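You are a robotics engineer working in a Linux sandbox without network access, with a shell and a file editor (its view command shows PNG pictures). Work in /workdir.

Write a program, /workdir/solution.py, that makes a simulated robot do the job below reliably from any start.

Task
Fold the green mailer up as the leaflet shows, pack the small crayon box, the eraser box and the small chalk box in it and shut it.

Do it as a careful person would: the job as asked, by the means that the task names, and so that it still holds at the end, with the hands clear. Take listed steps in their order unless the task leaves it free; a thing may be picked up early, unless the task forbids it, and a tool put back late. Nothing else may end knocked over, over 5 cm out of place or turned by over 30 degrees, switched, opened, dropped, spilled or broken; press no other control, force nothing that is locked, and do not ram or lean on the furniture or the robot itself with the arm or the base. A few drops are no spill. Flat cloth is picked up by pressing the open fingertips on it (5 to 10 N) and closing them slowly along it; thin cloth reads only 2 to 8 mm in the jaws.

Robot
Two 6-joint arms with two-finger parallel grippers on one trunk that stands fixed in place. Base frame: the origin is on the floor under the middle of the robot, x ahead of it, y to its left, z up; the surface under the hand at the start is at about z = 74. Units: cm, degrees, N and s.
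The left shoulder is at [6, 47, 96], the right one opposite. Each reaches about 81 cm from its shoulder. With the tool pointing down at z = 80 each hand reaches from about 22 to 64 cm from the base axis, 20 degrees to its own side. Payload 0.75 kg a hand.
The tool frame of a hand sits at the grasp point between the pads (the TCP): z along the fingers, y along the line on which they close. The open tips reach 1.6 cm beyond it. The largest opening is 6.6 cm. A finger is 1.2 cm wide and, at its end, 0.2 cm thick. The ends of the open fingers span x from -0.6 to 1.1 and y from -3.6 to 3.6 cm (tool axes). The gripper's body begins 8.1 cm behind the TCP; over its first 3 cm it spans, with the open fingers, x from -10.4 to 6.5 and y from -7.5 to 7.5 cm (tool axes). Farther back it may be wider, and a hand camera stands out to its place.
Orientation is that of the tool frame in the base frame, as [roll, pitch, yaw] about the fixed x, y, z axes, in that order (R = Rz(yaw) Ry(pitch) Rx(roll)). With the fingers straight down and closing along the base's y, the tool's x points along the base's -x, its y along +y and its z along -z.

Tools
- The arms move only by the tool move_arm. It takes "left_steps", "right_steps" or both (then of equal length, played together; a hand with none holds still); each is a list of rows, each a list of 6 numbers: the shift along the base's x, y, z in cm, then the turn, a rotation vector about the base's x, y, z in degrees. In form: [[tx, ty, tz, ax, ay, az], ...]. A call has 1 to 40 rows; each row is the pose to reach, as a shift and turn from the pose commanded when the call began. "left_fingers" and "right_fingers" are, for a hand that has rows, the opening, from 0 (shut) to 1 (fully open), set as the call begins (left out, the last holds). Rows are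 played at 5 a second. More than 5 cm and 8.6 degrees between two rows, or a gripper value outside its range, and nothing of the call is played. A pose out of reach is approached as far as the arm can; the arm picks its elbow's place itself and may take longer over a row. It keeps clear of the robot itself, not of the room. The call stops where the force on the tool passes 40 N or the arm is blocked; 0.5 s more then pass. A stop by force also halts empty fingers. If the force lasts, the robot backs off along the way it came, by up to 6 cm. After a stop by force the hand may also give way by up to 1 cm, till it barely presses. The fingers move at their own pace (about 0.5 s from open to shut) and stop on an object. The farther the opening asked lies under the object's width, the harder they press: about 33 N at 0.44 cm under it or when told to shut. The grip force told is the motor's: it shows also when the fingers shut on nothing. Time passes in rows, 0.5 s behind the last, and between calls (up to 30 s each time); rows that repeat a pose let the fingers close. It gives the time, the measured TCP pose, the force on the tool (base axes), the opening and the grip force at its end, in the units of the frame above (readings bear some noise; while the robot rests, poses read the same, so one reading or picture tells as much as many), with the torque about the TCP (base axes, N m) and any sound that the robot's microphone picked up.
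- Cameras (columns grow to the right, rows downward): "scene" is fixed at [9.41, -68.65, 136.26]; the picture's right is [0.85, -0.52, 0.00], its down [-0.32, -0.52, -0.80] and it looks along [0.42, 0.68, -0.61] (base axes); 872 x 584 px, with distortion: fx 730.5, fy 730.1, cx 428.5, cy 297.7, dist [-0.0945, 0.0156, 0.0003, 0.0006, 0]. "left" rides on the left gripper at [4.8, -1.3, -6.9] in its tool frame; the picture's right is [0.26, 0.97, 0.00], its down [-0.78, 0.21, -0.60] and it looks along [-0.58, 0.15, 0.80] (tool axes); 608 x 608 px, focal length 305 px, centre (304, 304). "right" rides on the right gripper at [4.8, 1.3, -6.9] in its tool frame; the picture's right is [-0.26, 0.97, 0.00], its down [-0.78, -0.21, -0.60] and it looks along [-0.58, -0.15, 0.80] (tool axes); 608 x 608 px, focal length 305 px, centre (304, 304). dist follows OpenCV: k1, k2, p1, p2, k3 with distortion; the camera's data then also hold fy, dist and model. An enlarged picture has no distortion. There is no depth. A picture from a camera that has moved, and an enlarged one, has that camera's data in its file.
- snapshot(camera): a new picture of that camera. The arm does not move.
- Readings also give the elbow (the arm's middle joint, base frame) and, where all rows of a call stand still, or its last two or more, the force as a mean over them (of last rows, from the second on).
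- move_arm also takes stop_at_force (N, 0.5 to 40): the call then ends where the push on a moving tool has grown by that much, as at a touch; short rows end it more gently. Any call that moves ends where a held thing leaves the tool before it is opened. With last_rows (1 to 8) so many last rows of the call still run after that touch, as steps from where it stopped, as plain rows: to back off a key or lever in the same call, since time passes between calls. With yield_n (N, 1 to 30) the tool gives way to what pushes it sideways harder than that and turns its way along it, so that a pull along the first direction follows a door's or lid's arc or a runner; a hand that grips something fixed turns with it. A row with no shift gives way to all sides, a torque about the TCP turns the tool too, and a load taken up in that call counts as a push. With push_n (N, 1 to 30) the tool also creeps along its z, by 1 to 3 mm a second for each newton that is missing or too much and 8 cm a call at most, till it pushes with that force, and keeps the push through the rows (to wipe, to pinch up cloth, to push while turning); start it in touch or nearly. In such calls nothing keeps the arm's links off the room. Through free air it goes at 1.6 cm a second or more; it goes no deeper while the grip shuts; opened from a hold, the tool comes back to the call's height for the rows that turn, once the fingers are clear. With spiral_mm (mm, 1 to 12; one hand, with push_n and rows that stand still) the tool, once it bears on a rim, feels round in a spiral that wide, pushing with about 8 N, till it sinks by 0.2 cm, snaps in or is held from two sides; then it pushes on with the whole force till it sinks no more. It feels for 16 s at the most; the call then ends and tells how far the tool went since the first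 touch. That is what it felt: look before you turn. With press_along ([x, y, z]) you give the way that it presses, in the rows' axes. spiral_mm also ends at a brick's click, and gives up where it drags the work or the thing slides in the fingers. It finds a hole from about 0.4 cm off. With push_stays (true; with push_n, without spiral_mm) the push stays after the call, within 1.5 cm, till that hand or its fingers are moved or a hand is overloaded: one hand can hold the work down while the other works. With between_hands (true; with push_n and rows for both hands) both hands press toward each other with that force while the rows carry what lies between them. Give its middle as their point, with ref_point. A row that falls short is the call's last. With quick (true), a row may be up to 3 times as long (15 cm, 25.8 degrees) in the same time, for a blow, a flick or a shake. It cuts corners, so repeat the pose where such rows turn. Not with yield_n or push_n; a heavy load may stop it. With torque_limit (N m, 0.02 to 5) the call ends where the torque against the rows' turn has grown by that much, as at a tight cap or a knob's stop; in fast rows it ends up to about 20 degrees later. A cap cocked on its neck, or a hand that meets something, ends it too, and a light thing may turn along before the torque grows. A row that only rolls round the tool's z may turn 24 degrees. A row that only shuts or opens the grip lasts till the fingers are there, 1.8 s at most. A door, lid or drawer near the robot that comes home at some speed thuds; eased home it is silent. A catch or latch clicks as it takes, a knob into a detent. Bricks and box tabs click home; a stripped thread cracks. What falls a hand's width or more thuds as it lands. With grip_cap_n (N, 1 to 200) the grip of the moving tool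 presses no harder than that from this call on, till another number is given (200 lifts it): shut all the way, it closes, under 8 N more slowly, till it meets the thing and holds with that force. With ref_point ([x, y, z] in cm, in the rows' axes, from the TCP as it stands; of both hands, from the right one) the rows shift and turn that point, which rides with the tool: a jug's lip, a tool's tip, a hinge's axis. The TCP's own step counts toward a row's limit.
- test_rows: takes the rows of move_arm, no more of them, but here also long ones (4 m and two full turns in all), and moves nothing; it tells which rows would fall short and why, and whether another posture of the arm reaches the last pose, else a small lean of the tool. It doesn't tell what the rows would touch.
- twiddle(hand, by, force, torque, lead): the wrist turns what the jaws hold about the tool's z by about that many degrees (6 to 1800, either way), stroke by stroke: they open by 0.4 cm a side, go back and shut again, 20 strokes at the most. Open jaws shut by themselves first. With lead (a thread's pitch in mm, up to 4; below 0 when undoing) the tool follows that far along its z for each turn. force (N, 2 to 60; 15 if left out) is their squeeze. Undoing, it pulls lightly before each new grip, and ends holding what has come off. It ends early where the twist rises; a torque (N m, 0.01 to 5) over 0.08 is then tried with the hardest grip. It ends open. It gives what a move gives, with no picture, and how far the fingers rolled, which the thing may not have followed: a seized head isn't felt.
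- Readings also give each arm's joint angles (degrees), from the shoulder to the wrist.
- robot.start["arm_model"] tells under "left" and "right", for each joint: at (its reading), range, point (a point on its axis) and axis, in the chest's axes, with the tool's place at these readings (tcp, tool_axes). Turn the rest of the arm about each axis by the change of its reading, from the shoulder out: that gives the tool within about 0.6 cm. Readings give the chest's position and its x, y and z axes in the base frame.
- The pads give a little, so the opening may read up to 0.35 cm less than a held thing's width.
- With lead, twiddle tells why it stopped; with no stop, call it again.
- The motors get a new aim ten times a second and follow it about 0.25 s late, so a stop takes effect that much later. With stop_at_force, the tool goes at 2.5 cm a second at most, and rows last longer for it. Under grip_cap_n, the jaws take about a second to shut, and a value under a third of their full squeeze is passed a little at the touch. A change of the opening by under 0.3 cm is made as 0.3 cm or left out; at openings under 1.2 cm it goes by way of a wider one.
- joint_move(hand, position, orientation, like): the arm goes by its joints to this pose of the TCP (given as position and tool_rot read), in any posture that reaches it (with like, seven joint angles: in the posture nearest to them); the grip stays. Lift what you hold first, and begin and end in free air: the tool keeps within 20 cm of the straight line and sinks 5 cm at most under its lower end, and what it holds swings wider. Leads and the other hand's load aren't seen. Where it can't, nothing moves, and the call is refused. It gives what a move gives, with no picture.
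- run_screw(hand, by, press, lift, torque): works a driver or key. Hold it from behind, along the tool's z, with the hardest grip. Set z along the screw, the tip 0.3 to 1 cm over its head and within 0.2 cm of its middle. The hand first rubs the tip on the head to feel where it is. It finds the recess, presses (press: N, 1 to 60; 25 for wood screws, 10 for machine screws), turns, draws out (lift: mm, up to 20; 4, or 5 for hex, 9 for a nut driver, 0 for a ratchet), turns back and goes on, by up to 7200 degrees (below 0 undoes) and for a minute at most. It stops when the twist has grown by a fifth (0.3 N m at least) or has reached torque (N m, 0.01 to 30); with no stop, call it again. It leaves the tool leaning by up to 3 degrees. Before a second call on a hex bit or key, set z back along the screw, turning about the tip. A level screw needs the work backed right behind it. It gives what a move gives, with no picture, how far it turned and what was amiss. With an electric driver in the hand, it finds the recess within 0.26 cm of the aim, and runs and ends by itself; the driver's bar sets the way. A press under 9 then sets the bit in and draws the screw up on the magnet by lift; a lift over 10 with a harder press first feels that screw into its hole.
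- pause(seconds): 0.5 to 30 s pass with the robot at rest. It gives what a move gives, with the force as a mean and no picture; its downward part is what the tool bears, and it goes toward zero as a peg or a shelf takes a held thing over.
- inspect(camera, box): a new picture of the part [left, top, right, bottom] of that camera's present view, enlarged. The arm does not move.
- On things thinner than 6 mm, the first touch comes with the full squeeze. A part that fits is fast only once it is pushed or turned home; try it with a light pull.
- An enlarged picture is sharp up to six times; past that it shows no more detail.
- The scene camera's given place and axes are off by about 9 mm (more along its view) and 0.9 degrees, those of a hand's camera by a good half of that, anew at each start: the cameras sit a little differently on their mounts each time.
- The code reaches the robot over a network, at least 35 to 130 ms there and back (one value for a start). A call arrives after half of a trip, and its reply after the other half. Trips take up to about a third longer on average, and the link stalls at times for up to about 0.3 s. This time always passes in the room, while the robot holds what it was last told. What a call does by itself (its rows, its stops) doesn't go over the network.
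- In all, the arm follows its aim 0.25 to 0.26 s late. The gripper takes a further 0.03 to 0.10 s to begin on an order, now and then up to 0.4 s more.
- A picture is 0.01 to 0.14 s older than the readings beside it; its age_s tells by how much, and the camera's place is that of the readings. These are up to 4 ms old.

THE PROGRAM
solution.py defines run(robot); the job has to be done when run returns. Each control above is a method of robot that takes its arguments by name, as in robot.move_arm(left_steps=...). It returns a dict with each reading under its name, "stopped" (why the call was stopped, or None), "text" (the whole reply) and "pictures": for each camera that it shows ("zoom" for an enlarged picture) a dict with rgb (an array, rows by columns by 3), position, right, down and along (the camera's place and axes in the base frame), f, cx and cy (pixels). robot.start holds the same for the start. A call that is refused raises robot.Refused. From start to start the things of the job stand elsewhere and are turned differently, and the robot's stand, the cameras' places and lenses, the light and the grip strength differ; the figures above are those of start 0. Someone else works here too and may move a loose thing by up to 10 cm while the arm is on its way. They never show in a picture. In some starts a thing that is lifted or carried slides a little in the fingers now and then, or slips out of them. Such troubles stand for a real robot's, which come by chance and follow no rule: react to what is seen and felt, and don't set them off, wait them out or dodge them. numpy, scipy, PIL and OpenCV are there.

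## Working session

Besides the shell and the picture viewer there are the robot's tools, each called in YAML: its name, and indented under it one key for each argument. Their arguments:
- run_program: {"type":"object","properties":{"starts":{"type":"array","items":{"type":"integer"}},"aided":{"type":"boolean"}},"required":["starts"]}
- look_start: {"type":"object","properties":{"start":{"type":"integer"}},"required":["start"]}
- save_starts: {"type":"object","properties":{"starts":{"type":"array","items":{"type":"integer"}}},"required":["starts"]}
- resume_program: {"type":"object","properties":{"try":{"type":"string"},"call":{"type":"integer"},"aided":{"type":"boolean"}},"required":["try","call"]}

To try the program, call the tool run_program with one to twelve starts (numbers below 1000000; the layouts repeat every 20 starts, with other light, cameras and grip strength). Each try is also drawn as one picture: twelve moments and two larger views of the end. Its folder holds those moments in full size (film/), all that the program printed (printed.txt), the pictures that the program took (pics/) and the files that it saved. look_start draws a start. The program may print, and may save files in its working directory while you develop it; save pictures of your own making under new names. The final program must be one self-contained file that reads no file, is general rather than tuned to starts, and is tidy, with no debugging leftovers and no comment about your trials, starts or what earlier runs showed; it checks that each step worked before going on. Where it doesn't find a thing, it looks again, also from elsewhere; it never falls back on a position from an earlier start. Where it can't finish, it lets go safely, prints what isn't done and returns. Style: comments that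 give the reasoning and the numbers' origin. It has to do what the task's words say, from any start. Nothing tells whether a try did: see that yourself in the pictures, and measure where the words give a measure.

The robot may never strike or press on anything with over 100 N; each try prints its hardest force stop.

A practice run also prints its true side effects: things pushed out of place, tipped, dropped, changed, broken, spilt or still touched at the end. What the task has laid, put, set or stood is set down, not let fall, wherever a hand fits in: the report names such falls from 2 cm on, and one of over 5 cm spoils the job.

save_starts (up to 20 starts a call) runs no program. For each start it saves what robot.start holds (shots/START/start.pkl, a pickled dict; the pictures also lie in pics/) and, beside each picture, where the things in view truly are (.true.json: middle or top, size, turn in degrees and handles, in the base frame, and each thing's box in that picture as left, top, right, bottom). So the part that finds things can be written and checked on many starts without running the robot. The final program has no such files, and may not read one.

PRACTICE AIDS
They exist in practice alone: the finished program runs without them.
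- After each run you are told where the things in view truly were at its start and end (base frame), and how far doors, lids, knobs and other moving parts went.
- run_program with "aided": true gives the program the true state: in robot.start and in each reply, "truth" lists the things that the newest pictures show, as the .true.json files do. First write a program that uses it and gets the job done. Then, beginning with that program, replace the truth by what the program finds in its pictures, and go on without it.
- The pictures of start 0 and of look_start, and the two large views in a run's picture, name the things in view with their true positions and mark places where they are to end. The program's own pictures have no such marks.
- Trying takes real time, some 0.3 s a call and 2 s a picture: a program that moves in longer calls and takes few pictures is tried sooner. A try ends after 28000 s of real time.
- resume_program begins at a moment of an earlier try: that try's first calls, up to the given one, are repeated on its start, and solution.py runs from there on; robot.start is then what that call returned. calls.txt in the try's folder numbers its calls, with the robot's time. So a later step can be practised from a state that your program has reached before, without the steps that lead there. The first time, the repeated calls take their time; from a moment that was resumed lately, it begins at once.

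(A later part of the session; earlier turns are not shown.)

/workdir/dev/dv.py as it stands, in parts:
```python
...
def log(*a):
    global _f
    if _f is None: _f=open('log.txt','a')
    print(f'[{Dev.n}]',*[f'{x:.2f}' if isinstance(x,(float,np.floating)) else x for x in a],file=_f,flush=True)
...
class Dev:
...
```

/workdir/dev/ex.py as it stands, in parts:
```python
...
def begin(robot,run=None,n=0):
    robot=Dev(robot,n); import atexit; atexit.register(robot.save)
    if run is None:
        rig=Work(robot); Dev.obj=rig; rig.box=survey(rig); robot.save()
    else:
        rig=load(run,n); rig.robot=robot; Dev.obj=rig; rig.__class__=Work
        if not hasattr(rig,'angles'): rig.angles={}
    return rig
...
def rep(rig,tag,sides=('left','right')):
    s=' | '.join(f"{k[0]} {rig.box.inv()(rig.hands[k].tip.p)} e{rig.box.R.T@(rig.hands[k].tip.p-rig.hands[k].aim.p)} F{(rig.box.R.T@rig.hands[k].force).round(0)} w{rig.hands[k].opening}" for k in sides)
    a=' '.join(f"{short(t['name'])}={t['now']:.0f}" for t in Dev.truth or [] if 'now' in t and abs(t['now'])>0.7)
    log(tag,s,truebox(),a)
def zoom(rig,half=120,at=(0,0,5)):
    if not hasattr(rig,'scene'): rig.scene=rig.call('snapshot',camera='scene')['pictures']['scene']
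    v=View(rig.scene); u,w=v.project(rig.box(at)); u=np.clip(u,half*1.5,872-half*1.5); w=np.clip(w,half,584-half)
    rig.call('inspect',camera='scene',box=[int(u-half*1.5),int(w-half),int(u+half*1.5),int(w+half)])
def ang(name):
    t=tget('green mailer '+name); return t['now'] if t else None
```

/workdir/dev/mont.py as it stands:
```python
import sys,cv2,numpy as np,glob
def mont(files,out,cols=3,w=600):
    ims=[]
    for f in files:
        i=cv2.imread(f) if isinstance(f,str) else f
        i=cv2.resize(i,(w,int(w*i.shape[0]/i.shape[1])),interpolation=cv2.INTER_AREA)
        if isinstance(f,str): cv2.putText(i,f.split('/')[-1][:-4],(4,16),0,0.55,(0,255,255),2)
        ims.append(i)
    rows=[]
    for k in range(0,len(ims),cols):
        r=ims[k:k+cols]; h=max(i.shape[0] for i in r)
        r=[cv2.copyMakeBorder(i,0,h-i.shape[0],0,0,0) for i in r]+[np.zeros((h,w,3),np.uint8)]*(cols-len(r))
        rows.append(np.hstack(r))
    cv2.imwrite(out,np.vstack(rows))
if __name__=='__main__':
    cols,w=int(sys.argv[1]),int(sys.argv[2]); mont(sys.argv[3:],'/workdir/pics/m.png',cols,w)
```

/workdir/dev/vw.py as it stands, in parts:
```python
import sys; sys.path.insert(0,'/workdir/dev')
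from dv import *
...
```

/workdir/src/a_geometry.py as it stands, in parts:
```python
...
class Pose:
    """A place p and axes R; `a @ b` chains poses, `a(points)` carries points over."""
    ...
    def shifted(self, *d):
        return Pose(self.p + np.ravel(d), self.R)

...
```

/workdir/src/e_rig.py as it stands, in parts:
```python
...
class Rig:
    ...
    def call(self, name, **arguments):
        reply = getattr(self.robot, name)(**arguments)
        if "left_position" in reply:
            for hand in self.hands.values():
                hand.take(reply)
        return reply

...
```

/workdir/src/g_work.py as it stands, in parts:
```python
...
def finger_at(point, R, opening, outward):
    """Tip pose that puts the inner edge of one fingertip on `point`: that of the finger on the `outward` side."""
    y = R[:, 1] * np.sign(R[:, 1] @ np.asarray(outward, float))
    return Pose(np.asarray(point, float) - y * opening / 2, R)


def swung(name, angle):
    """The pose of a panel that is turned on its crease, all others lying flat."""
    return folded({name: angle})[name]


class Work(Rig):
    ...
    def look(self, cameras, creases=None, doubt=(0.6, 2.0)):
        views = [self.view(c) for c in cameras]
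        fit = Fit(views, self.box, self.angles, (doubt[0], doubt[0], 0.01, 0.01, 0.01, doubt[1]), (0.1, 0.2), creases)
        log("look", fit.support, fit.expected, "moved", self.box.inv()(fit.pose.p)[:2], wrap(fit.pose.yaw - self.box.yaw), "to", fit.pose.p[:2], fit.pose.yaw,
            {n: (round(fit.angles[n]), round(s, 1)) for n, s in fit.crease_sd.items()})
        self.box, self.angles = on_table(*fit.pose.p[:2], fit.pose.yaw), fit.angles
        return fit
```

View /workdir/pics/m.png

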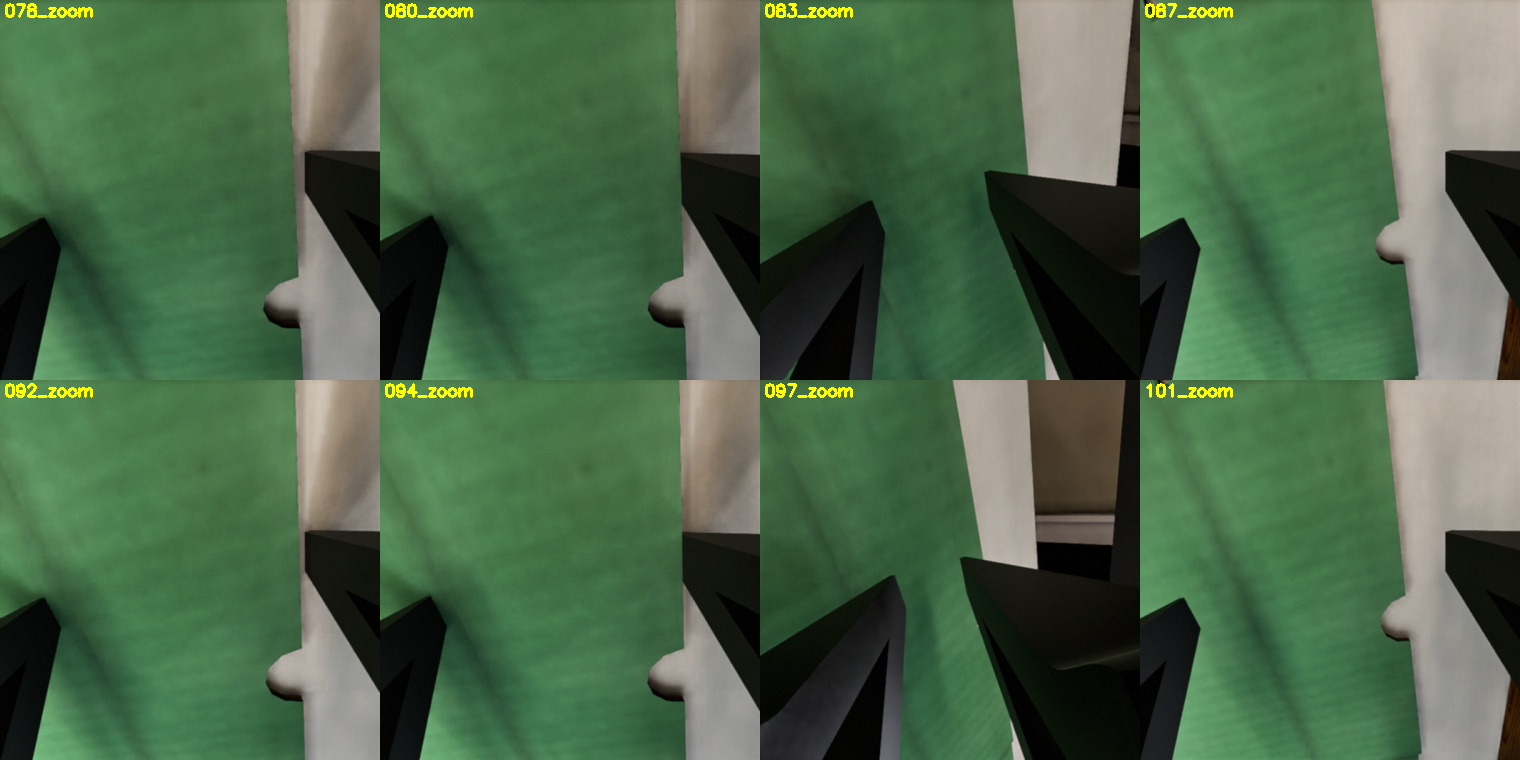

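```bash
cd /workdir/runs; for d in 01[2-8]*; do echo == $d; ls $d | tr '\n' ' '; echo; sed 's/  */ /g; s/\[ /[/g; s/ \]/]/g; s/l \[[^|]*| //' $d/log.txt | grep -v "views\|blank" | cut -c1-150 | head -14; done; grep -A14 "^--- 60 " 024*/texts.txt | grep -i "right\|---"
```

```text
== 012_start2
calls.txt film film.png log.txt pics printed.txt solution.py st texts.txt 
[36] [34.7 -12.5 74.14] -91.70 ([34.3, -12.4, 74.1], -92.0, 0)
[37] above l [-5.94 1.61 5.13] e[0. 0. 0.] F[-5. -4. 1.] ([34.3, -12.4, 74.1], -92.0, 0) 
[38] near l [-6.14 1.35 0.71] e[0. 0. 0.] F[-2. -2. 2.] ([34.3, -12.4, 74.1], -92.0, 0) 
[39] hold l [-5.63 1.7 0.02] e[0.37 0.2 0.82] F[-5. -4. 8.] ([34.6, -12.7, 74.1], -92.0, 0) 
[39] [54.5 19.6 133.02 20.08 14.08 -50.78]
[43] above r [5.34 -9.51 2.27] e[0. 0. 0.] F[0. 0. -3.] ([34.6, -12.8, 74.1], -92.0, 0) 
[44] NOTE right hand out of reach, approached as far as the arm can: row 3 (row 3: the arm would meet the robot's body; short by 0.4 cm and 0.0 degree
[44] z0.6 r [5.31 -9.69 1.23] e[0. 0. 0.] F[-2. 1. 2.] ([34.6, -12.8, 74.1], -92.0, 0) 
[45] NOTE right hand out of reach, approached as far as the arm can: row 1 (row 1: the arm would meet the robot's body; short by 0.4 cm and 0.0 degree
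[45] z0.2 r [5.33 -9.69 1.22] e[0. 0. 0.] F[-1. -0. 2.] ([34.6, -12.8, 74.1], -92.0, 0) 
[46] NOTE right hand out of reach, approached as far as the arm can: row 2 (row 2: the arm would meet the robot's body; short by 0.7 cm and 1.0 degree
[46] z-0.1 r [5.35 -9.7 1.21] e[0. 0. 0.] F[0. 0. 2.] ([34.6, -12.8, 74.1], -92.0, 0) 
[47] NOTE right hand out of reach, approached as far as the arm can: row 1 (row 1: the arm would meet the robot's body; short by 0.4 cm and 1.0 degree
[47] z-0.35 r [5.37 -9.71 1.2] e[0. 0. 0.] F[-1. -1. 1.] ([34.6, -12.8, 74.1], -92.0, 0) 
== 013_start2
calls.txt film film.png log.txt pics printed.txt solution.py st texts.txt 
[39] [12.41 17.82 138.52 48.68 27.91 -27.85]
[41] above r [20.75 -2.49 2.5] e[0. 0. 0.] F[-1. -0. 2.] ([34.6, -12.8, 74.1], -92.0, 0) 
[42] z0.6 r [20.73 -2.5 1.08] e[0. 0. 0.] F[-1. -0. 2.] ([34.6, -12.8, 74.1], -92.0, 0) 
[43] z0.1 r [20.77 -2.46 0.55] e[0.03 0.04 -0.07] F[-0. -1. 1.] ([34.6, -12.8, 74.1], -92.0, 0) 
[44] z-0.2 r [20.82 -2.58 0.24] e[0.08 -0.08 -0.08] F[1. -2. 4.] ([34.6, -12.8, 74.1], -92.0, 0) 
[46] in r [19.95 -2.24 0.27] e[0.31 0.26 -0.04] F[5. -2. 3.] ([34.6, -12.8, 74.1], -92.0, 0) 
[47] a3 r [19.93 -2.26 0.77] e[0.36 0.24 -0.15] F[5. -1. -2.] ([34.6, -12.8, 74.1], -92.0, 0) Router=2
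[48] a8 r [19.85 -2.27 1.79] e[0.37 0.23 -0.16] F[3. -1. -2.] ([34.6, -12.8, 74.1], -92.0, 0) Rinner=3 Rwall_top=3 Router=4
[49] a15 r [19.52 -2.29 3.22] e[0.33 0.21 -0.12] F[4. -1. -2.] ([34.6, -12.8, 74.1], -92.0, 0) Rinner=6 Rwall_top=7 Router=8
[52] under r [18.62 -2.28 3.64] e[0.7 0.22 -0.14] F[8. -1. -1.] ([34.8, -12.5, 74.1], -92.0, 0) Rinner=18 Rwall_top=16
[53] a30 r [16.91 -2.45 5.8] e[-0.12 0.05 0.01] F[1. -1. -2.] ([34.8, -12.4, 74.1], -92.0, 0) Rinner=4 Rwall_top=4
[54] back5 r [18.32 -2.38 1.35] e[-0.08 0.12 -0.08] F[-1. 1. 2.] ([34.8, -12.4, 74.1], -92.0, 0) Rinner=4 Rwall_top=4
[55] a45 r [15.3 -2.42 7.98] e[-0.06 0.08 0.01] F[0. -1. -2.] ([34.8, -12.4, 74.1], -92.0, 0) Rinner=4 Rwall_top=4
[56] back5 r [18.38 -2.38 1.48] e[-0.02 0.12 0.05] F[-1. 1. 1.] ([34.8, -12.4, 74.1], -92.0, 0) Rinner=4 Rwall_top=4
== 014_start2
calls.txt film film.png log.txt pics printed.txt solution.py st texts.txt 
[39] [37.71 17.5 135.86 23.69 23.29 20.3]
[41] above r [13.11 -6.95 2.23] e[0. 0. 0.] F[-2. 1. 0.] ([34.6, -12.8, 74.1], -92.0, 0) 
[42] z0.6 r [13.16 -7.07 0.82] e[0. 0. 0.] F[-0. 1. 1.] ([34.6, -12.8, 74.1], -92.0, 0) 
[43] z-0.2 r [12.96 -6.89 0.15] e[-0.1 0.11 0.09] F[1. -2. 2.] ([34.6, -12.8, 74.1], -92.0, 0) 
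[45] in r [12.24 -6.84 0.] e[0.29 0.16 -0.06] F[5. -1. 2.] ([34.6, -12.8, 74.1], -92.0, 0) 
[46] a10 r [12.16 -6.92 0.58] e[0.32 0.08 -0.24] F[3. -1. -4.] ([34.6, -12.8, 74.1], -92.0, 0) Rfront_ear=7
[47] a25 r [11.52 -6.91 1.89] e[0.03 0.09 -0.03] F[1. 0. -3.] ([34.6, -12.8, 74.1], -92.0, 0) 
[48] a40 r [10.9 -6.87 2.83] e[0.02 0.13 -0.05] F[0. 0. -2.] ([34.6, -12.8, 74.1], -92.0, 0) 
[49] a55 r [10.04 -6.84 3.59] e[0.01 0.16 -0.06] F[0. -1. -3.] ([34.6, -12.8, 74.1], -92.0, 0) 
[52] a70 r [8.88 -6.95 3.92] e[0.01 0.05 -0.04] F[3. -2. 1.] ([34.6, -12.8, 74.1], -92.0, 0) 
[53] back20 r [11.08 -6.88 1.68] e[-0.14 0.12 0.07] F[-2. 1. 2.] ([34.6, -12.8, 74.1], -92.0, 0) 
[54] a90 r [7.49 -6.86 4.18] e[-0.03 0.14 -0.01] F[3. -2. 1.] ([34.6, -12.8, 74.1], -92.0, 0) 
[55] back40 r [10.49 -6.86 2.82] e[-0.04 0.14 0.03] F[-1. 0. 3.] ([34.6, -12.8, 74.1], -92.0, 0) 
[56] a110 r [6.18 -6.89 4.03] e[0. 0.11 0.08] F[2. -2. 1.] ([34.6, -12.8, 74.1], -92.0, 0) 
== 015_start2
calls.txt film film.png log.txt pics printed.txt solution.py st texts.txt 
[41] above r [13.02 -6.97 2.2] e[0. 0. 0.] F[-1. -0. 2.] ([34.6, -12.8, 74.1], -92.0, 0) 
[44] in 0.3 r [12.26 -6.79 -0.06] e[0.39 0.21 -0.02] F[5. -3. 4.] ([34.6, -12.8, 74.1], -92.0, 0) 
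[45] a40 r [11.35 -6.96 2.55] e[0.49 0.04 -0.21] F[5. -1. -2.] ([34.6, -12.7, 74.1], -92.0, 0) Rfront_ear=33
[48] let go r [13.62 -6.84 0.66] e[0. 0. 0.] F[-1. 0. 2.] ([34.7, -12.7, 74.1], -92.0, 0) Rfront_ear=11
[49] under r [11.98 -6.95 0.51] e[0.4 0.05 -0.05] F[4. -1. 2.] ([34.6, -12.7, 74.1], -93.0, 0) Rfront_ear=11
[50] a50 r [10.13 -6.91 2.86] e[0.26 0.09 -0.2] F[4. -0. -2.] ([34.7, -12.6, 74.1], -94.0, 0) Rfront_ear=50
[51] back5 r [11.25 -6.93 0.54] e[0.09 0.07 -0.04] F[-1. 1. 2.] ([34.7, -12.6, 74.1], -94.0, 0) Rfront_ear=24
[52] a70 r [8.93 -7.02 3.47] e[0.16 -0.02 -0.22] F[2. -0. -3.] ([34.7, -12.6, 74.1], -94.0, 0) Rfront_ear=67
[53] back15 r [10.94 -6.91 1.23] e[-0.11 0.09 0.03] F[-1. 0. 2.] ([34.7, -12.6, 74.1], -94.0, 0) Rfront_ear=32
[54] a90 r [7.69 -6.92 3.73] e[0.16 0.08 -0.18] F[5. -2. 1.] ([34.7, -12.6, 74.1], -94.0, 0) Rfront_ear=84
[55] back35 r [10.45 -6.92 2.32] e[-0.06 0.08 -0.04] F[0. 0. 2.] ([34.7, -12.6, 74.1], -94.0, 0) Rfront_ear=45
[56] a110 r [6.4 -6.95 3.63] e[0.13 0.05 -0.06] F[4. -3. 2.] ([34.7, -12.6, 74.1], -94.0, 0) Rfront_ear=104
[57] back55 r [9.52 -6.91 3.19] e[-0.09 0.09 -0.06] F[-2. 2. -1.] ([34.7, -12.6, 74.1], -94.0, 0) Rfront_ear=60
[58] a130 r [5.29 -6.94 3.03] e[0.11 0.06 -0.02] F[3. -2. 3.] ([34.7, -12.6, 74.1], -94.0, 0) Rfront_ear=124
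== 016_start2
calls.txt film film.png log.txt printed.txt solution.py st texts.txt 
[64] 75 78.40
[65] wait 2 78.00
[66] wait 10 77.00
[67] 150 150.30
[68] wait 25 152.10
[69] 75 91.10
[70] wait 2 91.10
[71] wait 20 91.10
[72] rev 30 31.10
[73] free 59.20
[74] wait 3 59.20
[75] rev 15 16.00
[76] free 47.90
[77] wait 3 49.00
== 017_start2
calls.txt film film.png log.txt pics printed.txt solution.py st texts.txt 
[45] lift 2.00
[46] rest 2.00
[48] 50 0 : 2.00 2.00 -> 2.00 ;
[51] 50 20 : 2.00 2.10 -> 2.10 ;
[53] 70 0 : 2.10 2.10 -> 2.10 ;
[55] 90 0 : 2.10 2.10 -> 2.10 ;
[57] 90 0 : 2.10 2.10 -> 2.10 ;
[60] 90 20 : 2.10 2.10 -> 2.10 ;
[62] 110 0 : 2.10 2.10 -> 2.10 ;
[64] 130 0 : 2.10 2.10 -> 2.10 ;
[67] 130 5 : 2.10 2.10 -> 2.10 ;
[70] 130 20 : 2.10 2.20 -> 2.20 ;
[72] 150 0 : 2.20 2.20 -> 2.20 ;
[75] 150 5 : 2.20 2.20 -> 2.20 ;
== 018_start2
calls.txt film film.png log.txt pics printed.txt solution.py st texts.txt 
[44] in r [11.94 7.26 0.18] e[0.58 0.26 0.03] F[7. -5. 6.] ([34.7, -12.8, 74.1], -91.0, 0) 
[45] lift r [10.37 7.11 2.7] e[-0.05 0.11 -0.06] F[1. 1. -2.] ([34.8, -12.8, 74.1], -91.0, 0) Rback_ear=4
[46] rest 4.30
[48] in r [11.84 7.32 0.2] e[0.48 0.32 0.05] F[5. -3. 5.] ([34.8, -12.8, 74.1], -91.0, 0) Rback_ear=4
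[49] lift r [10.98 7.29 2.69] e[0.57 0.29 -0.06] F[3. -0. -2.] ([34.8, -12.8, 74.1], -91.0, 0) Rback_ear=37
[50] rest 13.30
[52] 50 0 : 50.80 50.80 -> 23.00 ;
[55] 50 20 : 53.50 58.70 -> 31.60 ;
[57] 70 0 : 70.30 70.30 -> 30.60 ;
[59] 90 0 : 86.70 86.70 -> 32.10 ;
[61] 90 0 : 86.20 86.20 -> 31.30 ;
[64] 90 20 : 87.40 90.40 -> 33.20 ;
[66] 110 0 : 105.90 105.90 -> 31.80 ;
[68] 130 0 : 127.80 127.80 -> 32.40 ;
--- 60 move_arm {'right_fingers': 0.0, 'grip_cap_n': 5}
right_position: [26.73, -20.01, 75.89]
right_tool_rot: [-179.5, -0.3, -91.2]
right_force: [-5.2, -3.4, 10.6]
right_mean force: [-4.96, -4.09, 10.0]
```

```bash
cd /workdir; cat > solution.py <<'EOF'
import sys; sys.path.insert(0,'/workdir/dev')
from ex import *
def run(robot):
    rig=begin(robot,'021',53)
    rig.go({'left':[rig.at('left').shifted(-1,0,3),rig.at('left').shifted(-15,0,15)],'right':[rig.at('right').shifted(0,1,3)]*2},free=True)
    A=lambda: ang('front wall')
    # drag 4 cm away from the robot, pressing deeper
    P=Pose((2,0,CARD/2),CAM_RIGHT)
    rig.go({'right':[P.shifted(0,0,3),P.shifted(0,0,1)]},free=True); rig.go({'right':P.shifted(0,0,-0.9)}); rep(rig,'pressed',['right'])
    rig.box=rig.box.shifted(3.5,0,0); rig.go({'right':P.shifted(0,0,-0.9)},step=1.5); rep(rig,'dragged',['right'])
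    def pinch(a,w,dep,x=4):
        S=swung('front',a); R=rx(2)@CAM_RIGHT
        inner=vec(x,-10.84-0.35+6.6,CARD/2)
        P=finger_at(inner,R,w,(0,1,0))
        pivot=Pose(inner); T=pivot@Pose((0,0,0),S.R)@pivot.inv()
        return (T@P).shifted(0,0,-dep)
    rig.go({'right':[P.shifted(0,0,3),pinch(0,6.6,-3)]},free=True); rig.look(['right'],doubt=(1.5,3))
    for cap,dep in ((6,0.8),(200,0.8)):
        rig.go({'right':pinch(0,6.6,-2)},fingers={'right':6.6},free=True); rig.look(['right'])
        rig.go({'right':pinch(0,6.6,-0.6)},free=True)
        rig.go({'right':pinch(0,6.6,dep)},step=1)
        rig.go({'right':pinch(0,6.2,dep)},fingers={'right':0 if cap<100 else 5.8},grip_cap_n=cap,rest=5); rep(rig,f'shut {Dev.last["right_gripper_force"]}',['right'])
        w=rig.hands['right'].opening
        for a in (3,6,10,15,25):
            rig.go({'right':[pinch(a,w,dep)]},step=4); rep(rig,f'{a}: {A()} g{Dev.last["right_gripper_force"]}',['right'])
            if rig.hands['right'].opening<w-0.6: break
            if a==6: rig.call('pause',seconds=2); log('  after 2 s',A(),rig.hands['right'].opening)
        rig.go({'right':[pinch(a,6.6,-1),pinch(5,6.6,-3)]},fingers={'right':6.6},free=True); log('rest',A())
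    H=Pose((-3,1,CARD/2+.25),rz(10)@ry(-35)@CAM_RIGHT)
    rig.go({'left':[H.shifted(-5,0,14),H.shifted(0,0,1)]},fingers={'left':0},free=True)
    rig.go({'left':H.shifted(0,0,-1.5)},rest=2); rep(rig,'held')
    def edge(a,press,tilt,s=0.0,w=6.6):
        p=swung('front',a)((3,-10.84+press,-CARD/2)); R=rx(tilt)@CAM_RIGHT
        return finger_at(p+R[:,2]*s,R,w,(0,-1,0))
    def tipf(): 
        T=rig.box.inv()@rig.hands['right'].tip; return T((0,3.3*np.sign(T.R[:,1]@(0,-1,0)),0))
    for tilt in (8,20):
        rig.go({'right':[edge(0,-.6,tilt).shifted(0,0,2)]},free=True); rig.look(['right'])
        rig.go({'right':[edge(0,-.6,tilt).shifted(0,0,.4)]},free=True)
        rig.go({'right':[edge(0,-.5,tilt,.08),edge(0,.7,tilt,.08)]},step=.6); rep(rig,f'in {tipf()}',['right'])
        for a in (4,8,14,25):
            rig.go({'right':[edge(a,.7,tilt,.08)]}); rep(rig,f'{a}: {A()} {tipf()}',['right'])
        rig.go({'right':[edge(25,-1,tilt,0),edge(5,-1,tilt).shifted(0,0,2)]},free=True); log('rest',A())
EOF
```

```text
(no output)
```

resume_program:
  try: "runs/021_start2"
  call: 53
  aided: true

```text
start 2: the program ran to its end; ended at 166 s after 49 calls; force stops 0; side effects: kit mailer is still touched; picture: runs/025_start2/film.png
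truly, at the start (base frame, cm): green mailer middle [34.3, -12.4, 74.1], turned -92.0 degrees; small crayon box middle [48.3, 23.2, 75.2], turned -99.0 degrees; green mailer inside top [34.7, -12.4, 74.3], turned -92.0 degrees; eraser box middle [39.9, 25.0, 75.2], turned -99.0 degrees; small chalk box middle [32.1, 26.8, 75.2], turned -99.0 degrees; green mailer left front ear middle [26.8, -0.9, 74.1], turned to -0.0 degrees (shut 90.0, open 0.0); green mailer front wall middle [26.3, -12.2, 74.1], turned to 0.0 degrees (shut 90.0, open 0.0); green mailer left outer wall middle [34.7, -0.1, 74.1], turned to -0.0 degrees (shut 90.0, open 0.0); green mailer left wall top middle [34.8, 3.1, 74.1], turned to -0.0 degrees (shut 90.0, open 0.0); green mailer left inner wall middle [34.9, 6.2, 74.1], turned to -0.0 degrees (shut 90.0, open 0.0); green mailer left back ear middle [42.6, -1.4, 74.1], turned to 0.0 degrees (shut 90.0, open 0.0); green mailer back wall middle [42.4, -12.6, 74.1], turned to -0.0 degrees (shut 90.0, open 0.0); green mailer right front ear middle [26.1, -23.4, 74.1], turned to -0.0 degrees (shut 90.0, open 0.0); green mailer right outer wall middle [34.0, -24.6, 74.1], turned to -0.0 degrees (shut 90.0, open 0.0); supply tray middle [39.9, 25.0, 74.5], turned -102.0 degrees; green mailer right wall top middle [33.9, -27.9, 74.1], turned to -0.0 degrees (shut 90.0, open 0.0)
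truly, at the end (base frame, cm): green mailer middle [38.9, -15.2, 74.1], turned -87.0 degrees; small crayon box middle [48.3, 23.2, 75.2], turned -99.0 degrees; green mailer inside top [39.3, -15.2, 74.3], turned -87.0 degrees; eraser box middle [39.9, 25.0, 75.2], turned -99.0 degrees; small chalk box middle [32.1, 26.8, 75.2], turned -99.0 degrees; green mailer front wall middle [30.8, -15.7, 74.2], turned to 1.7 degrees (shut 90.0, open 0.0); green mailer left outer wall middle [38.1, -3.0, 74.2], turned to 0.1 degrees (shut 90.0, open 0.0); green mailer back wall middle [46.9, -14.7, 74.2], turned to 0.0 degrees (shut 90.0, open 0.0); green mailer right front ear middle [31.6, -26.9, 74.2], turned to 0.1 degrees (shut 90.0, open 0.0); green mailer left back ear middle [46.1, -3.5, 74.2], turned to 0.2 degrees (shut 90.0, open 0.0); green mailer left front ear middle [30.3, -4.5, 74.2], turned to 0.1 degrees (shut 90.0, open 0.0); green mailer left wall top middle [37.9, 0.3, 74.2], turned to -0.0 degrees (shut 90.0, open 0.0); green mailer right outer wall middle [39.6, -27.4, 74.2], turned to 0.0 degrees (shut 90.0, open 0.0); green mailer left inner wall middle [37.7, 3.4, 74.2], turned to -0.0 degrees (shut 90.0, open 0.0); green mailer lid middle [54.8, -14.2, 74.2], turned to -0.0 degrees (shut 90.0, open 0.0); green mailer right wall top middle [39.8, -30.7, 74.2], turned to -0.0 degrees (shut 90.0, open 0.0)
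truly, parts that move: green mailer left front ear turns from 90 (shut) to 0 (open) degrees: -0 at the start, -0 to 0.1 on the way, 0.1 at the end; green mailer front wall turns from 90 (shut) to 0 (open) degrees: 0 at the start, 0 to 15 on the way, 1.7 at the end; green mailer left outer wall turns from 90 (shut) to 0 (open) degrees: -0 at the start, -0 to 0.3 on the way, 0.1 at the end; green mailer left wall top turns from 90 (shut) to 0 (open) degrees: -0 at the start, -0 to -0 on the way, -0 at the end; green mailer left inner wall turns from 90 (shut) to 0 (open) degrees: -0 at the start, -0 to -0 on the way, -0 at the end; green mailer left back ear turns from 90 (shut) to 0 (open) degrees: 0 at the start, 0 to 0.2 on the way, 0.2 at the end; green mailer back wall turns from 90 (shut) to 0 (open) degrees: -0 at the start, -0 to -0 on the way, 0 at the end; green mailer right front ear turns from 90 (shut) to 0 (open) degrees: -0 at the start, -0 to 0.1 on the way, 0.1 at the end
```

```bash
cd /workdir; dev/lg
```

```text
025_start2
[56] pressed r [1.88 0.31 -0.05] e[-0.12 0.31 0.71] F[7. -5. 14.] w6.61 ([34.5, -15.6, 74.1], -89.0, 0) front=1
[57] dragged r [1.13 -0.22 -0.04] e[-0.87 -0.22 0.72] F[3. -8. 13.] w6.61 ([37.3, -15.0, 74.1], -88.0, 0) front=1
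[59] look 156 206 moved [-1.1 -0.51] 0.95 to [37.7 -15.33] -87.96 {}
[61] look 150 193 moved [-0.04 -0.04] -0.02 to [37.66 -15.29] -87.98 {}
[64] shut 7.0 r [3.78 -7.67 -0.21] e[-0.22 0.02 0.56] F[4. -6. 14.] w6.28 ([37.4, -15.0, 74.1], -88.0, 0) front=1
[65] 3: 4.3 g6.2 r [3.75 -7.62 -0.04] e[-0.25 0.11 0.57] F[5. -6. 14.] w6.28 ([37.4, -15.0, 74.1], -88.0, 0) front=4
[66] 6: 7.5 g6.4 r [3.75 -7.58 0.12] e[-0.25 0.15 0.56] F[4. -5. 12.] w6.26 ([37.4, -15.0, 74.1], -88.0, 0) front=8
[67] after 2 s 7.70 6.26
[68] 10: 12.1 g5.9 r [3.7 -7.54 0.35] e[-0.3 0.16 0.57] F[6. -6. 14.] w6.25 ([37.5, -14.9, 74.1], -88.0, 0) front=12
[69] 15: 0.1 g0.1 r [3.74 -7.21 0.44] e[-0.26 0.44 0.39] F[1. -2. 6.] w4.5 ([37.1, -15.0, 74.1], -88.0, 0) 
[70] rest 0.30
[72] look 150 192 moved [-0.17 0.32] -0.46 to [37.97 -15.11] -88.44 {}
[75] shut 6.2 r [3.75 -7.6 -0.21] e[-0.25 0.09 0.56] F[5. -7. 15.] w6.05 ([37.9, -14.7, 74.1], -89.0, 0) 
[76] 3: 3.4 g6.4 r [3.72 -7.56 -0.04] e[-0.28 0.06 0.57] F[5. -7. 16.] w6.03 ([37.9, -14.6, 74.1], -89.0, 0) front=3
[77] 6: 6.5 g5.5 r [3.72 -7.55 0.11] e[-0.28 0.05 0.56] F[4. -5. 13.] w6.01 ([37.9, -14.6, 74.1], -89.0, 0) front=6
[78] after 2 s 6.50 6.01
[79] 10: 10.6 g5.6 r [3.73 -7.54 0.32] e[-0.27 0.05 0.56] F[5. -6. 12.] w5.99 ([37.9, -14.6, 74.1], -89.0, 0) front=11
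[80] 15: 15.0 g5.2 r [3.71 -7.49 0.62] e[-0.29 0.05 0.6] F[5. -6. 13.] w5.99 ([37.9, -14.6, 74.1], -89.0, 0) front=15
[81] 25: 0.1 g0.0 r [3.7 -7.27 1.1] e[-0.3 0.1 0.58] F[2. -4. 10.] w5.78 ([38.0, -14.6, 74.1], -89.0, 0) 
[82] rest 0.30
[84] held l [-2.34 1.45 0.42] e[0.66 0.45 1.53] F[-5. -3. 9.] w0.0 | r [4.1 -8.03 3.22] e[0.06 -0.07 0.01] F[-1. 1. -2.] w6.59 ([38.4, -15.2, 74.1], -88.0, 0) 
[86] look 124 189 moved [0.38 0.68] -0.01 to [38.67 -15.46] -88.44 {}
[88] in [2.82 -10.6 -0.17] r [2.81 -7.33 0.28] e[-0.19 -0.47 0.04] F[3. -5. 2.] w6.61 ([38.6, -15.2, 74.1], -88.0, 0) 
[89] 4: 0.3 [2.87 -10.25 0.19] r [2.87 -6.98 0.65] e[-0.13 -0.12 0.06] F[1. -0. -3.] w6.59 ([38.6, -15.2, 74.1], -88.0, 0) 
[90] 8: 0.3 [2.91 -10.06 0.49] r [2.91 -6.79 0.96] e[-0.09 0.04 0.02] F[-0. -0. -3.] w6.59 ([38.6, -15.2, 74.1], -88.0, 0) 
[91] 14: 0.3 [2.98 -10.05 1.] r [2.98 -6.79 1.46] e[-0.02 -0.04 0.01] F[-0. -0. -2.] w6.59 ([38.6, -15.2, 74.1], -88.0, 0) 
[92] 25: 0.3 [2.95 -9.74 1.87] r [2.95 -6.47 2.33] e[-0.05 -0.01 -0.03] F[1. -1. -3.] w6.59 ([38.6, -15.2, 74.1], -88.0, 0) 
[93] rest 0.30
[95] look 114 216 moved [0.08 0.2] 0.71 to [38.87 -15.54] -87.74 {}
[97] in [2.85 -10.74 -0.26] r [2.8 -7.64 0.86] e[-0.2 -0.63 -0.06] F[5. -9. 6.] w6.61 ([38.6, -15.2, 74.1], -87.0, 0) 
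[98] 4: 1.0 [2.97 -10.58 -0.17] r [2.95 -7.47 0.94] e[-0.05 -0.46 -0.32] F[0. -3. -4.] w6.61 ([38.7, -15.2, 74.1], -87.0, 0) front=1
[99] 8: 3.7 [2.95 -10.47 0.16] r [2.93 -7.36 1.28] e[-0.07 -0.38 -0.33] F[0. -3. -3.] w6.61 ([38.8, -15.2, 74.1], -87.0, 0) front=4
[100] 14: 1.7 [3.05 -9.96 0.95] r [3.05 -6.86 2.08] e[0.05 0.04 -0.04] F[-0. -1. -3.] w6.59 ([38.9, -15.2, 74.1], -87.0, 0) front=2
[101] 25: 1.7 [3.09 -9.71 1.9] r [3.09 -6.61 3.04] e[0.09 -0.01 0.] F[0. -1. -3.] w6.59 ([38.9, -15.2, 74.1], -87.0, 0) front=2
[102] rest 1.70
```

```bash
cd /workdir; cat > solution.py <<'EOF'
import sys; sys.path.insert(0,'/workdir/dev')
from ex import *
def run(robot):
    rig=begin(robot,'025',61)
    A=lambda: ang('front wall'); G=lambda: f'a={A()} g={Dev.last["right_gripper_force"]}'
    def pinch(a,w,dep,x=4):
        S=swung('front',a); R=rx(2)@CAM_RIGHT
        inner=vec(x,-10.84-0.3+6.6,CARD/2)
        P=finger_at(inner,R,w,(0,1,0))
        pivot=Pose(inner); T=pivot@Pose((0,0,0),S.R)@pivot.inv()
        return (T@P).shifted(0,0,-dep)
    dep=0.9
    rig.go({'right':pinch(0,6.6,-0.6)},free=True)
    rig.go({'right':pinch(0,6.6,dep)},step=1)
    for cap,top,hold,back in ((7,10,8,3),(7,20,10,6)):
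        rig.go({'right':pinch(0,6.25,dep)},fingers={'right':0},grip_cap_n=cap,rest=5); rep(rig,'shut '+G(),['right'])
        w=rig.hands['right'].opening
        rig.go({'right':pinch(top,w,dep)}); log(G(),rig.hands['right'].opening)
        rig.call('pause',seconds=hold); log(G())
        rig.go({'right':pinch(back,w,dep)}); log(G(),rig.hands['right'].opening)
        rig.go({'right':pinch(0,6.6,dep)},fingers={'right':6.6},rest=2); rep(rig,'open '+G(),['right'])
    for w in (5.9,5.6,5.3,5.0,4.5,4,3,2,1.2,0):
        rig.go({'right':pinch(3,w,dep)},fingers={'right':w},grip_cap_n=200,rest=1); rep(rig,f'{w} '+G(),['right'])
    zoom(rig)
    def fork(a,r=3.5,up=0): 
        return Pose((0,0,0))@swung('front',a)@Pose((4,-5.15-r,0),rx(90)@CAM_RIGHT)
    rig.go({'right':fork(90,0.5)},fingers={'right':1.5},rest=1); rep(rig,'loose '+G(),['right'])
    rig.go({'right':fork(90,2.5)}); rig.go({'right':fork(90,2.5)},fingers={'right':0},rest=3); rep(rig,'grip '+G(),['right'])
    for a in (110,130,142):
        rig.go({'right':fork(a,2.5)}); rep(rig,f'{a} '+G(),['right'])
    zoom(rig)
EOF
```

```text
(no output)
```

resume_program:
  try: "runs/025_start2"
  call: 61
  aided: true

```text
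start 2: the program ran to its end; ended at 169 s after 30 calls; force stops 0; side effects: none; picture: runs/026_start2/film.png
truly, at the start (base frame, cm): green mailer middle [34.3, -12.4, 74.1], turned -92.0 degrees; small crayon box middle [48.3, 23.2, 75.2], turned -99.0 degrees; green mailer inside top [34.7, -12.4, 74.3], turned -92.0 degrees; eraser box middle [39.9, 25.0, 75.2], turned -99.0 degrees; small chalk box middle [32.1, 26.8, 75.2], turned -99.0 degrees; green mailer left front ear middle [26.8, -0.9, 74.1], turned to -0.0 degrees (shut 90.0, open 0.0); green mailer front wall middle [26.3, -12.2, 74.1], turned to 0.0 degrees (shut 90.0, open 0.0); green mailer left outer wall middle [34.7, -0.1, 74.1], turned to -0.0 degrees (shut 90.0, open 0.0); green mailer left wall top middle [34.8, 3.1, 74.1], turned to -0.0 degrees (shut 90.0, open 0.0); green mailer left inner wall middle [34.9, 6.2, 74.1], turned to -0.0 degrees (shut 90.0, open 0.0); green mailer left back ear middle [42.6, -1.4, 74.1], turned to 0.0 degrees (shut 90.0, open 0.0); green mailer back wall middle [42.4, -12.6, 74.1], turned to -0.0 degrees (shut 90.0, open 0.0); green mailer right front ear middle [26.1, -23.4, 74.1], turned to -0.0 degrees (shut 90.0, open 0.0); green mailer right outer wall middle [34.0, -24.6, 74.1], turned to -0.0 degrees (shut 90.0, open 0.0); supply tray middle [39.9, 25.0, 74.5], turned -102.0 degrees; green mailer right wall top middle [33.9, -27.9, 74.1], turned to -0.0 degrees (shut 90.0, open 0.0)
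truly, at the end (base frame, cm): green mailer middle [42.2, -14.4, 74.2], turned -86.0 degrees; small crayon box middle [48.3, 23.2, 75.2], turned -99.0 degrees; green mailer inside top [42.6, -14.4, 74.4], turned -86.0 degrees; eraser box middle [39.9, 25.0, 75.2], turned -99.0 degrees; small chalk box middle [32.1, 26.8, 75.2], turned -99.0 degrees; green mailer front wall middle [34.3, -15.0, 74.4], turned to 6.4 degrees (shut 90.0, open 0.0); green mailer right front ear middle [35.1, -26.2, 74.5], turned to 1.0 degrees (shut 90.0, open 0.0); green mailer right outer wall middle [43.1, -26.7, 74.2], turned to 0.5 degrees (shut 90.0, open 0.0); green mailer right wall top middle [43.3, -29.9, 74.3], turned to -0.0 degrees (shut 90.0, open 0.0); green mailer left front ear middle [33.6, -3.8, 74.4], turned to 0.2 degrees (shut 90.0, open 0.0); green mailer back wall middle [50.3, -13.9, 74.3], turned to -0.5 degrees (shut 90.0, open 0.0); green mailer right inner wall middle [43.5, -33.0, 74.3], turned to -0.1 degrees (shut 90.0, open 0.0); green mailer left inner wall middle [41.0, 4.2, 74.3], turned to -0.2 degrees (shut 90.0, open 0.0); green mailer right back ear middle [50.9, -25.1, 74.3], turned to 0.4 degrees (shut 90.0, open 0.0); green mailer left wall top middle [41.2, 1.0, 74.3], turned to -0.1 degrees (shut 90.0, open 0.0); green mailer left outer wall middle [41.4, -2.2, 74.2], turned to 0.6 degrees (shut 90.0, open 0.0)
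truly, parts that move: green mailer left front ear turns from 90 (shut) to 0 (open) degrees: -0 at the start, -0 to 0.2 on the way, 0.2 at the end; green mailer front wall turns from 90 (shut) to 0 (open) degrees: 0 at the start, 0 to 21.4 on the way, 6.4 at the end; green mailer left outer wall turns from 90 (shut) to 0 (open) degrees: -0 at the start, -0 to 1 on the way, 0.6 at the end; green mailer left wall top turns from 90 (shut) to 0 (open) degrees: -0 at the start, -0.2 to -0 on the way, -0.1 at the end; green mailer left inner wall turns from 90 (shut) to 0 (open) degrees: -0 at the start, -0.2 to -0 on the way, -0.2 at the end; green mailer left back ear turns from 90 (shut) to 0 (open) degrees: 0 at the start, 0 to 0.1 on the way, 0.1 at the end; green mailer back wall turns from 90 (shut) to 0 (open) degrees: -0 at the start, -1.4 to -0 on the way, -0.5 at the end; green mailer right front ear turns from 90 (shut) to 0 (open) degrees: -0 at the start, -0 to 1 on the way, 1 at the end
```

```bash
cd /workdir; dev/lg;  python3 dev/mont.py 2 600 $(ls runs/026*/pics/*zoom.png | tail -n 2)
```

```text
026_start2
[64] shut a=1.2 g=7.8 r [3.76 -7.61 -0.22] e[-0.24 0.05 0.65] F[5. -6. 18.] w6.3 ([37.4, -15.0, 74.1], -88.0, 0) front=1
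[65] a=12.0 g=6.8 6.26
[66] a=12.0 g=5.8
[67] a=3.3 g=5.1 6.23
[68] open a=1.0 g=0.0 r [3.53 -7.41 -0.18] e[-0.47 0.43 0.7] F[-1. 2. 8.] w6.61 ([37.8, -14.8, 74.2], -88.0, 0) front=1
[69] shut a=0.9 g=7.6 r [3.51 -7.44 -0.21] e[-0.49 0.22 0.66] F[3. -5. 11.] w5.89 ([37.8, -14.7, 74.2], -88.0, 0) front=1
[70] a=21.4 g=4.9 5.83
[71] a=21.4 g=5.2
[72] a=6.6 g=6.7 5.87
[73] open a=6.6 g=0.1 r [3.46 -7.39 -0.18] e[-0.54 0.45 0.7] F[-2. 2. 9.] w6.55 ([38.1, -14.7, 74.2], -88.0, 0) front=7
[74] 5.9 a=6.6 g=0.0 r [3.45 -7.49 -0.06] e[-0.55 0. 0.65] F[6. -7. 16.] w5.78 ([38.0, -14.6, 74.2], -88.0, 0) front=7
[75] 5.6 a=6.7 g=2.1 r [3.41 -7.34 -0.07] e[-0.59 -0. 0.64] F[3. -7. 15.] w5.56 ([38.0, -14.6, 74.2], -88.0, 0) front=7
[76] 5.3 a=7.0 g=8.9 r [3.41 -7.32 -0.06] e[-0.59 -0.13 0.65] F[4. -7. 16.] w5.54 ([38.0, -14.6, 74.2], -88.0, 0) front=7
[77] 5.0 a=7.1 g=15.4 r [3.32 -7.21 -0.04] e[-0.68 -0.17 0.68] F[4. -8. 17.] w5.49 ([38.2, -14.5, 74.2], -88.0, 0) front=7 Router=1
[78] 4.5 a=8.6 g=10.0 r [3.18 -6.81 0.04] e[-0.82 -0.02 0.76] F[3. -8. 18.] w4.84 ([38.8, -14.3, 74.2], -88.0, 0) front=9 Louter=1
[79] 4 a=9.9 g=13.4 r [3.01 -6.59 0.14] e[-0.99 -0.05 0.87] F[5. -8. 18.] w4.36 ([39.3, -14.2, 74.1], -88.0, 0) front=10 Louter=1
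[80] 3 a=11.1 g=22.5 r [2.82 -6.03 0.28] e[-1.18 0.01 1.01] F[1. -7. 18.] w3.67 ([40.2, -14.0, 74.1], -88.0, 0) front=11 Louter=1
[81] 2 a=11.6 g=32.5 r [2.73 -5.55 0.38] e[-1.27 -0.01 1.12] F[2. -8. 20.] w3.28 ([40.8, -13.9, 74.2], -88.0, 0) front=12 Louter=1
[82] 1.2 a=11.3 g=32.8 r [2.69 -5.14 0.38] e[-1.31 -0. 1.13] F[2. -9. 19.] w3.24 ([41.3, -13.9, 74.1], -88.0, 0) front=11 Louter=1
[83] 0 a=3.9 g=23.2 r [3.09 -4.34 -0.04] e[-0.91 0.2 0.72] F[-1. -3. 10.] w0.0 ([42.7, -14.0, 74.5], -88.0, 4) front=4 back=-1
[85] loose a=6.4 g=0.0 r [3.93 -5.15 0.48] e[-0.07 -0. -0.02] F[-2. 3. -1.] w1.49 ([42.2, -14.4, 74.2], -86.0, 1) front=6 Rfront_ear=1
[87] grip a=6.4 g=25.3 r [3.87 -5.04 2.48] e[-0.13 0.11 -0.02] F[-0. 1. -2.] w0.0 ([42.2, -14.4, 74.2], -86.0, 1) front=6 Rfront_ear=1
[88] 110 a=6.4 g=26.1 r [3.98 -4.3 2.33] e[-0.02 -0.01 -0.02] F[3. -4. 1.] w0.0 ([42.2, -14.4, 74.2], -86.0, 1) front=6 Rfront_ear=1
[89] 130 a=6.4 g=26.0 r [3.92 -3.47 1.95] e[-0.08 0.07 0.04] F[2. -5. 2.] w0.0 ([42.2, -14.4, 74.2], -86.0, 1) front=6 Rfront_ear=1
[90] 142 a=6.4 g=25.7 r [3.91 -3.16 1.47] e[-0.09 0.02 -0.07] F[3. -6. 2.] w0.0 ([42.2, -14.4, 74.2], -86.0, 1) front=6 Rfront_ear=1
```

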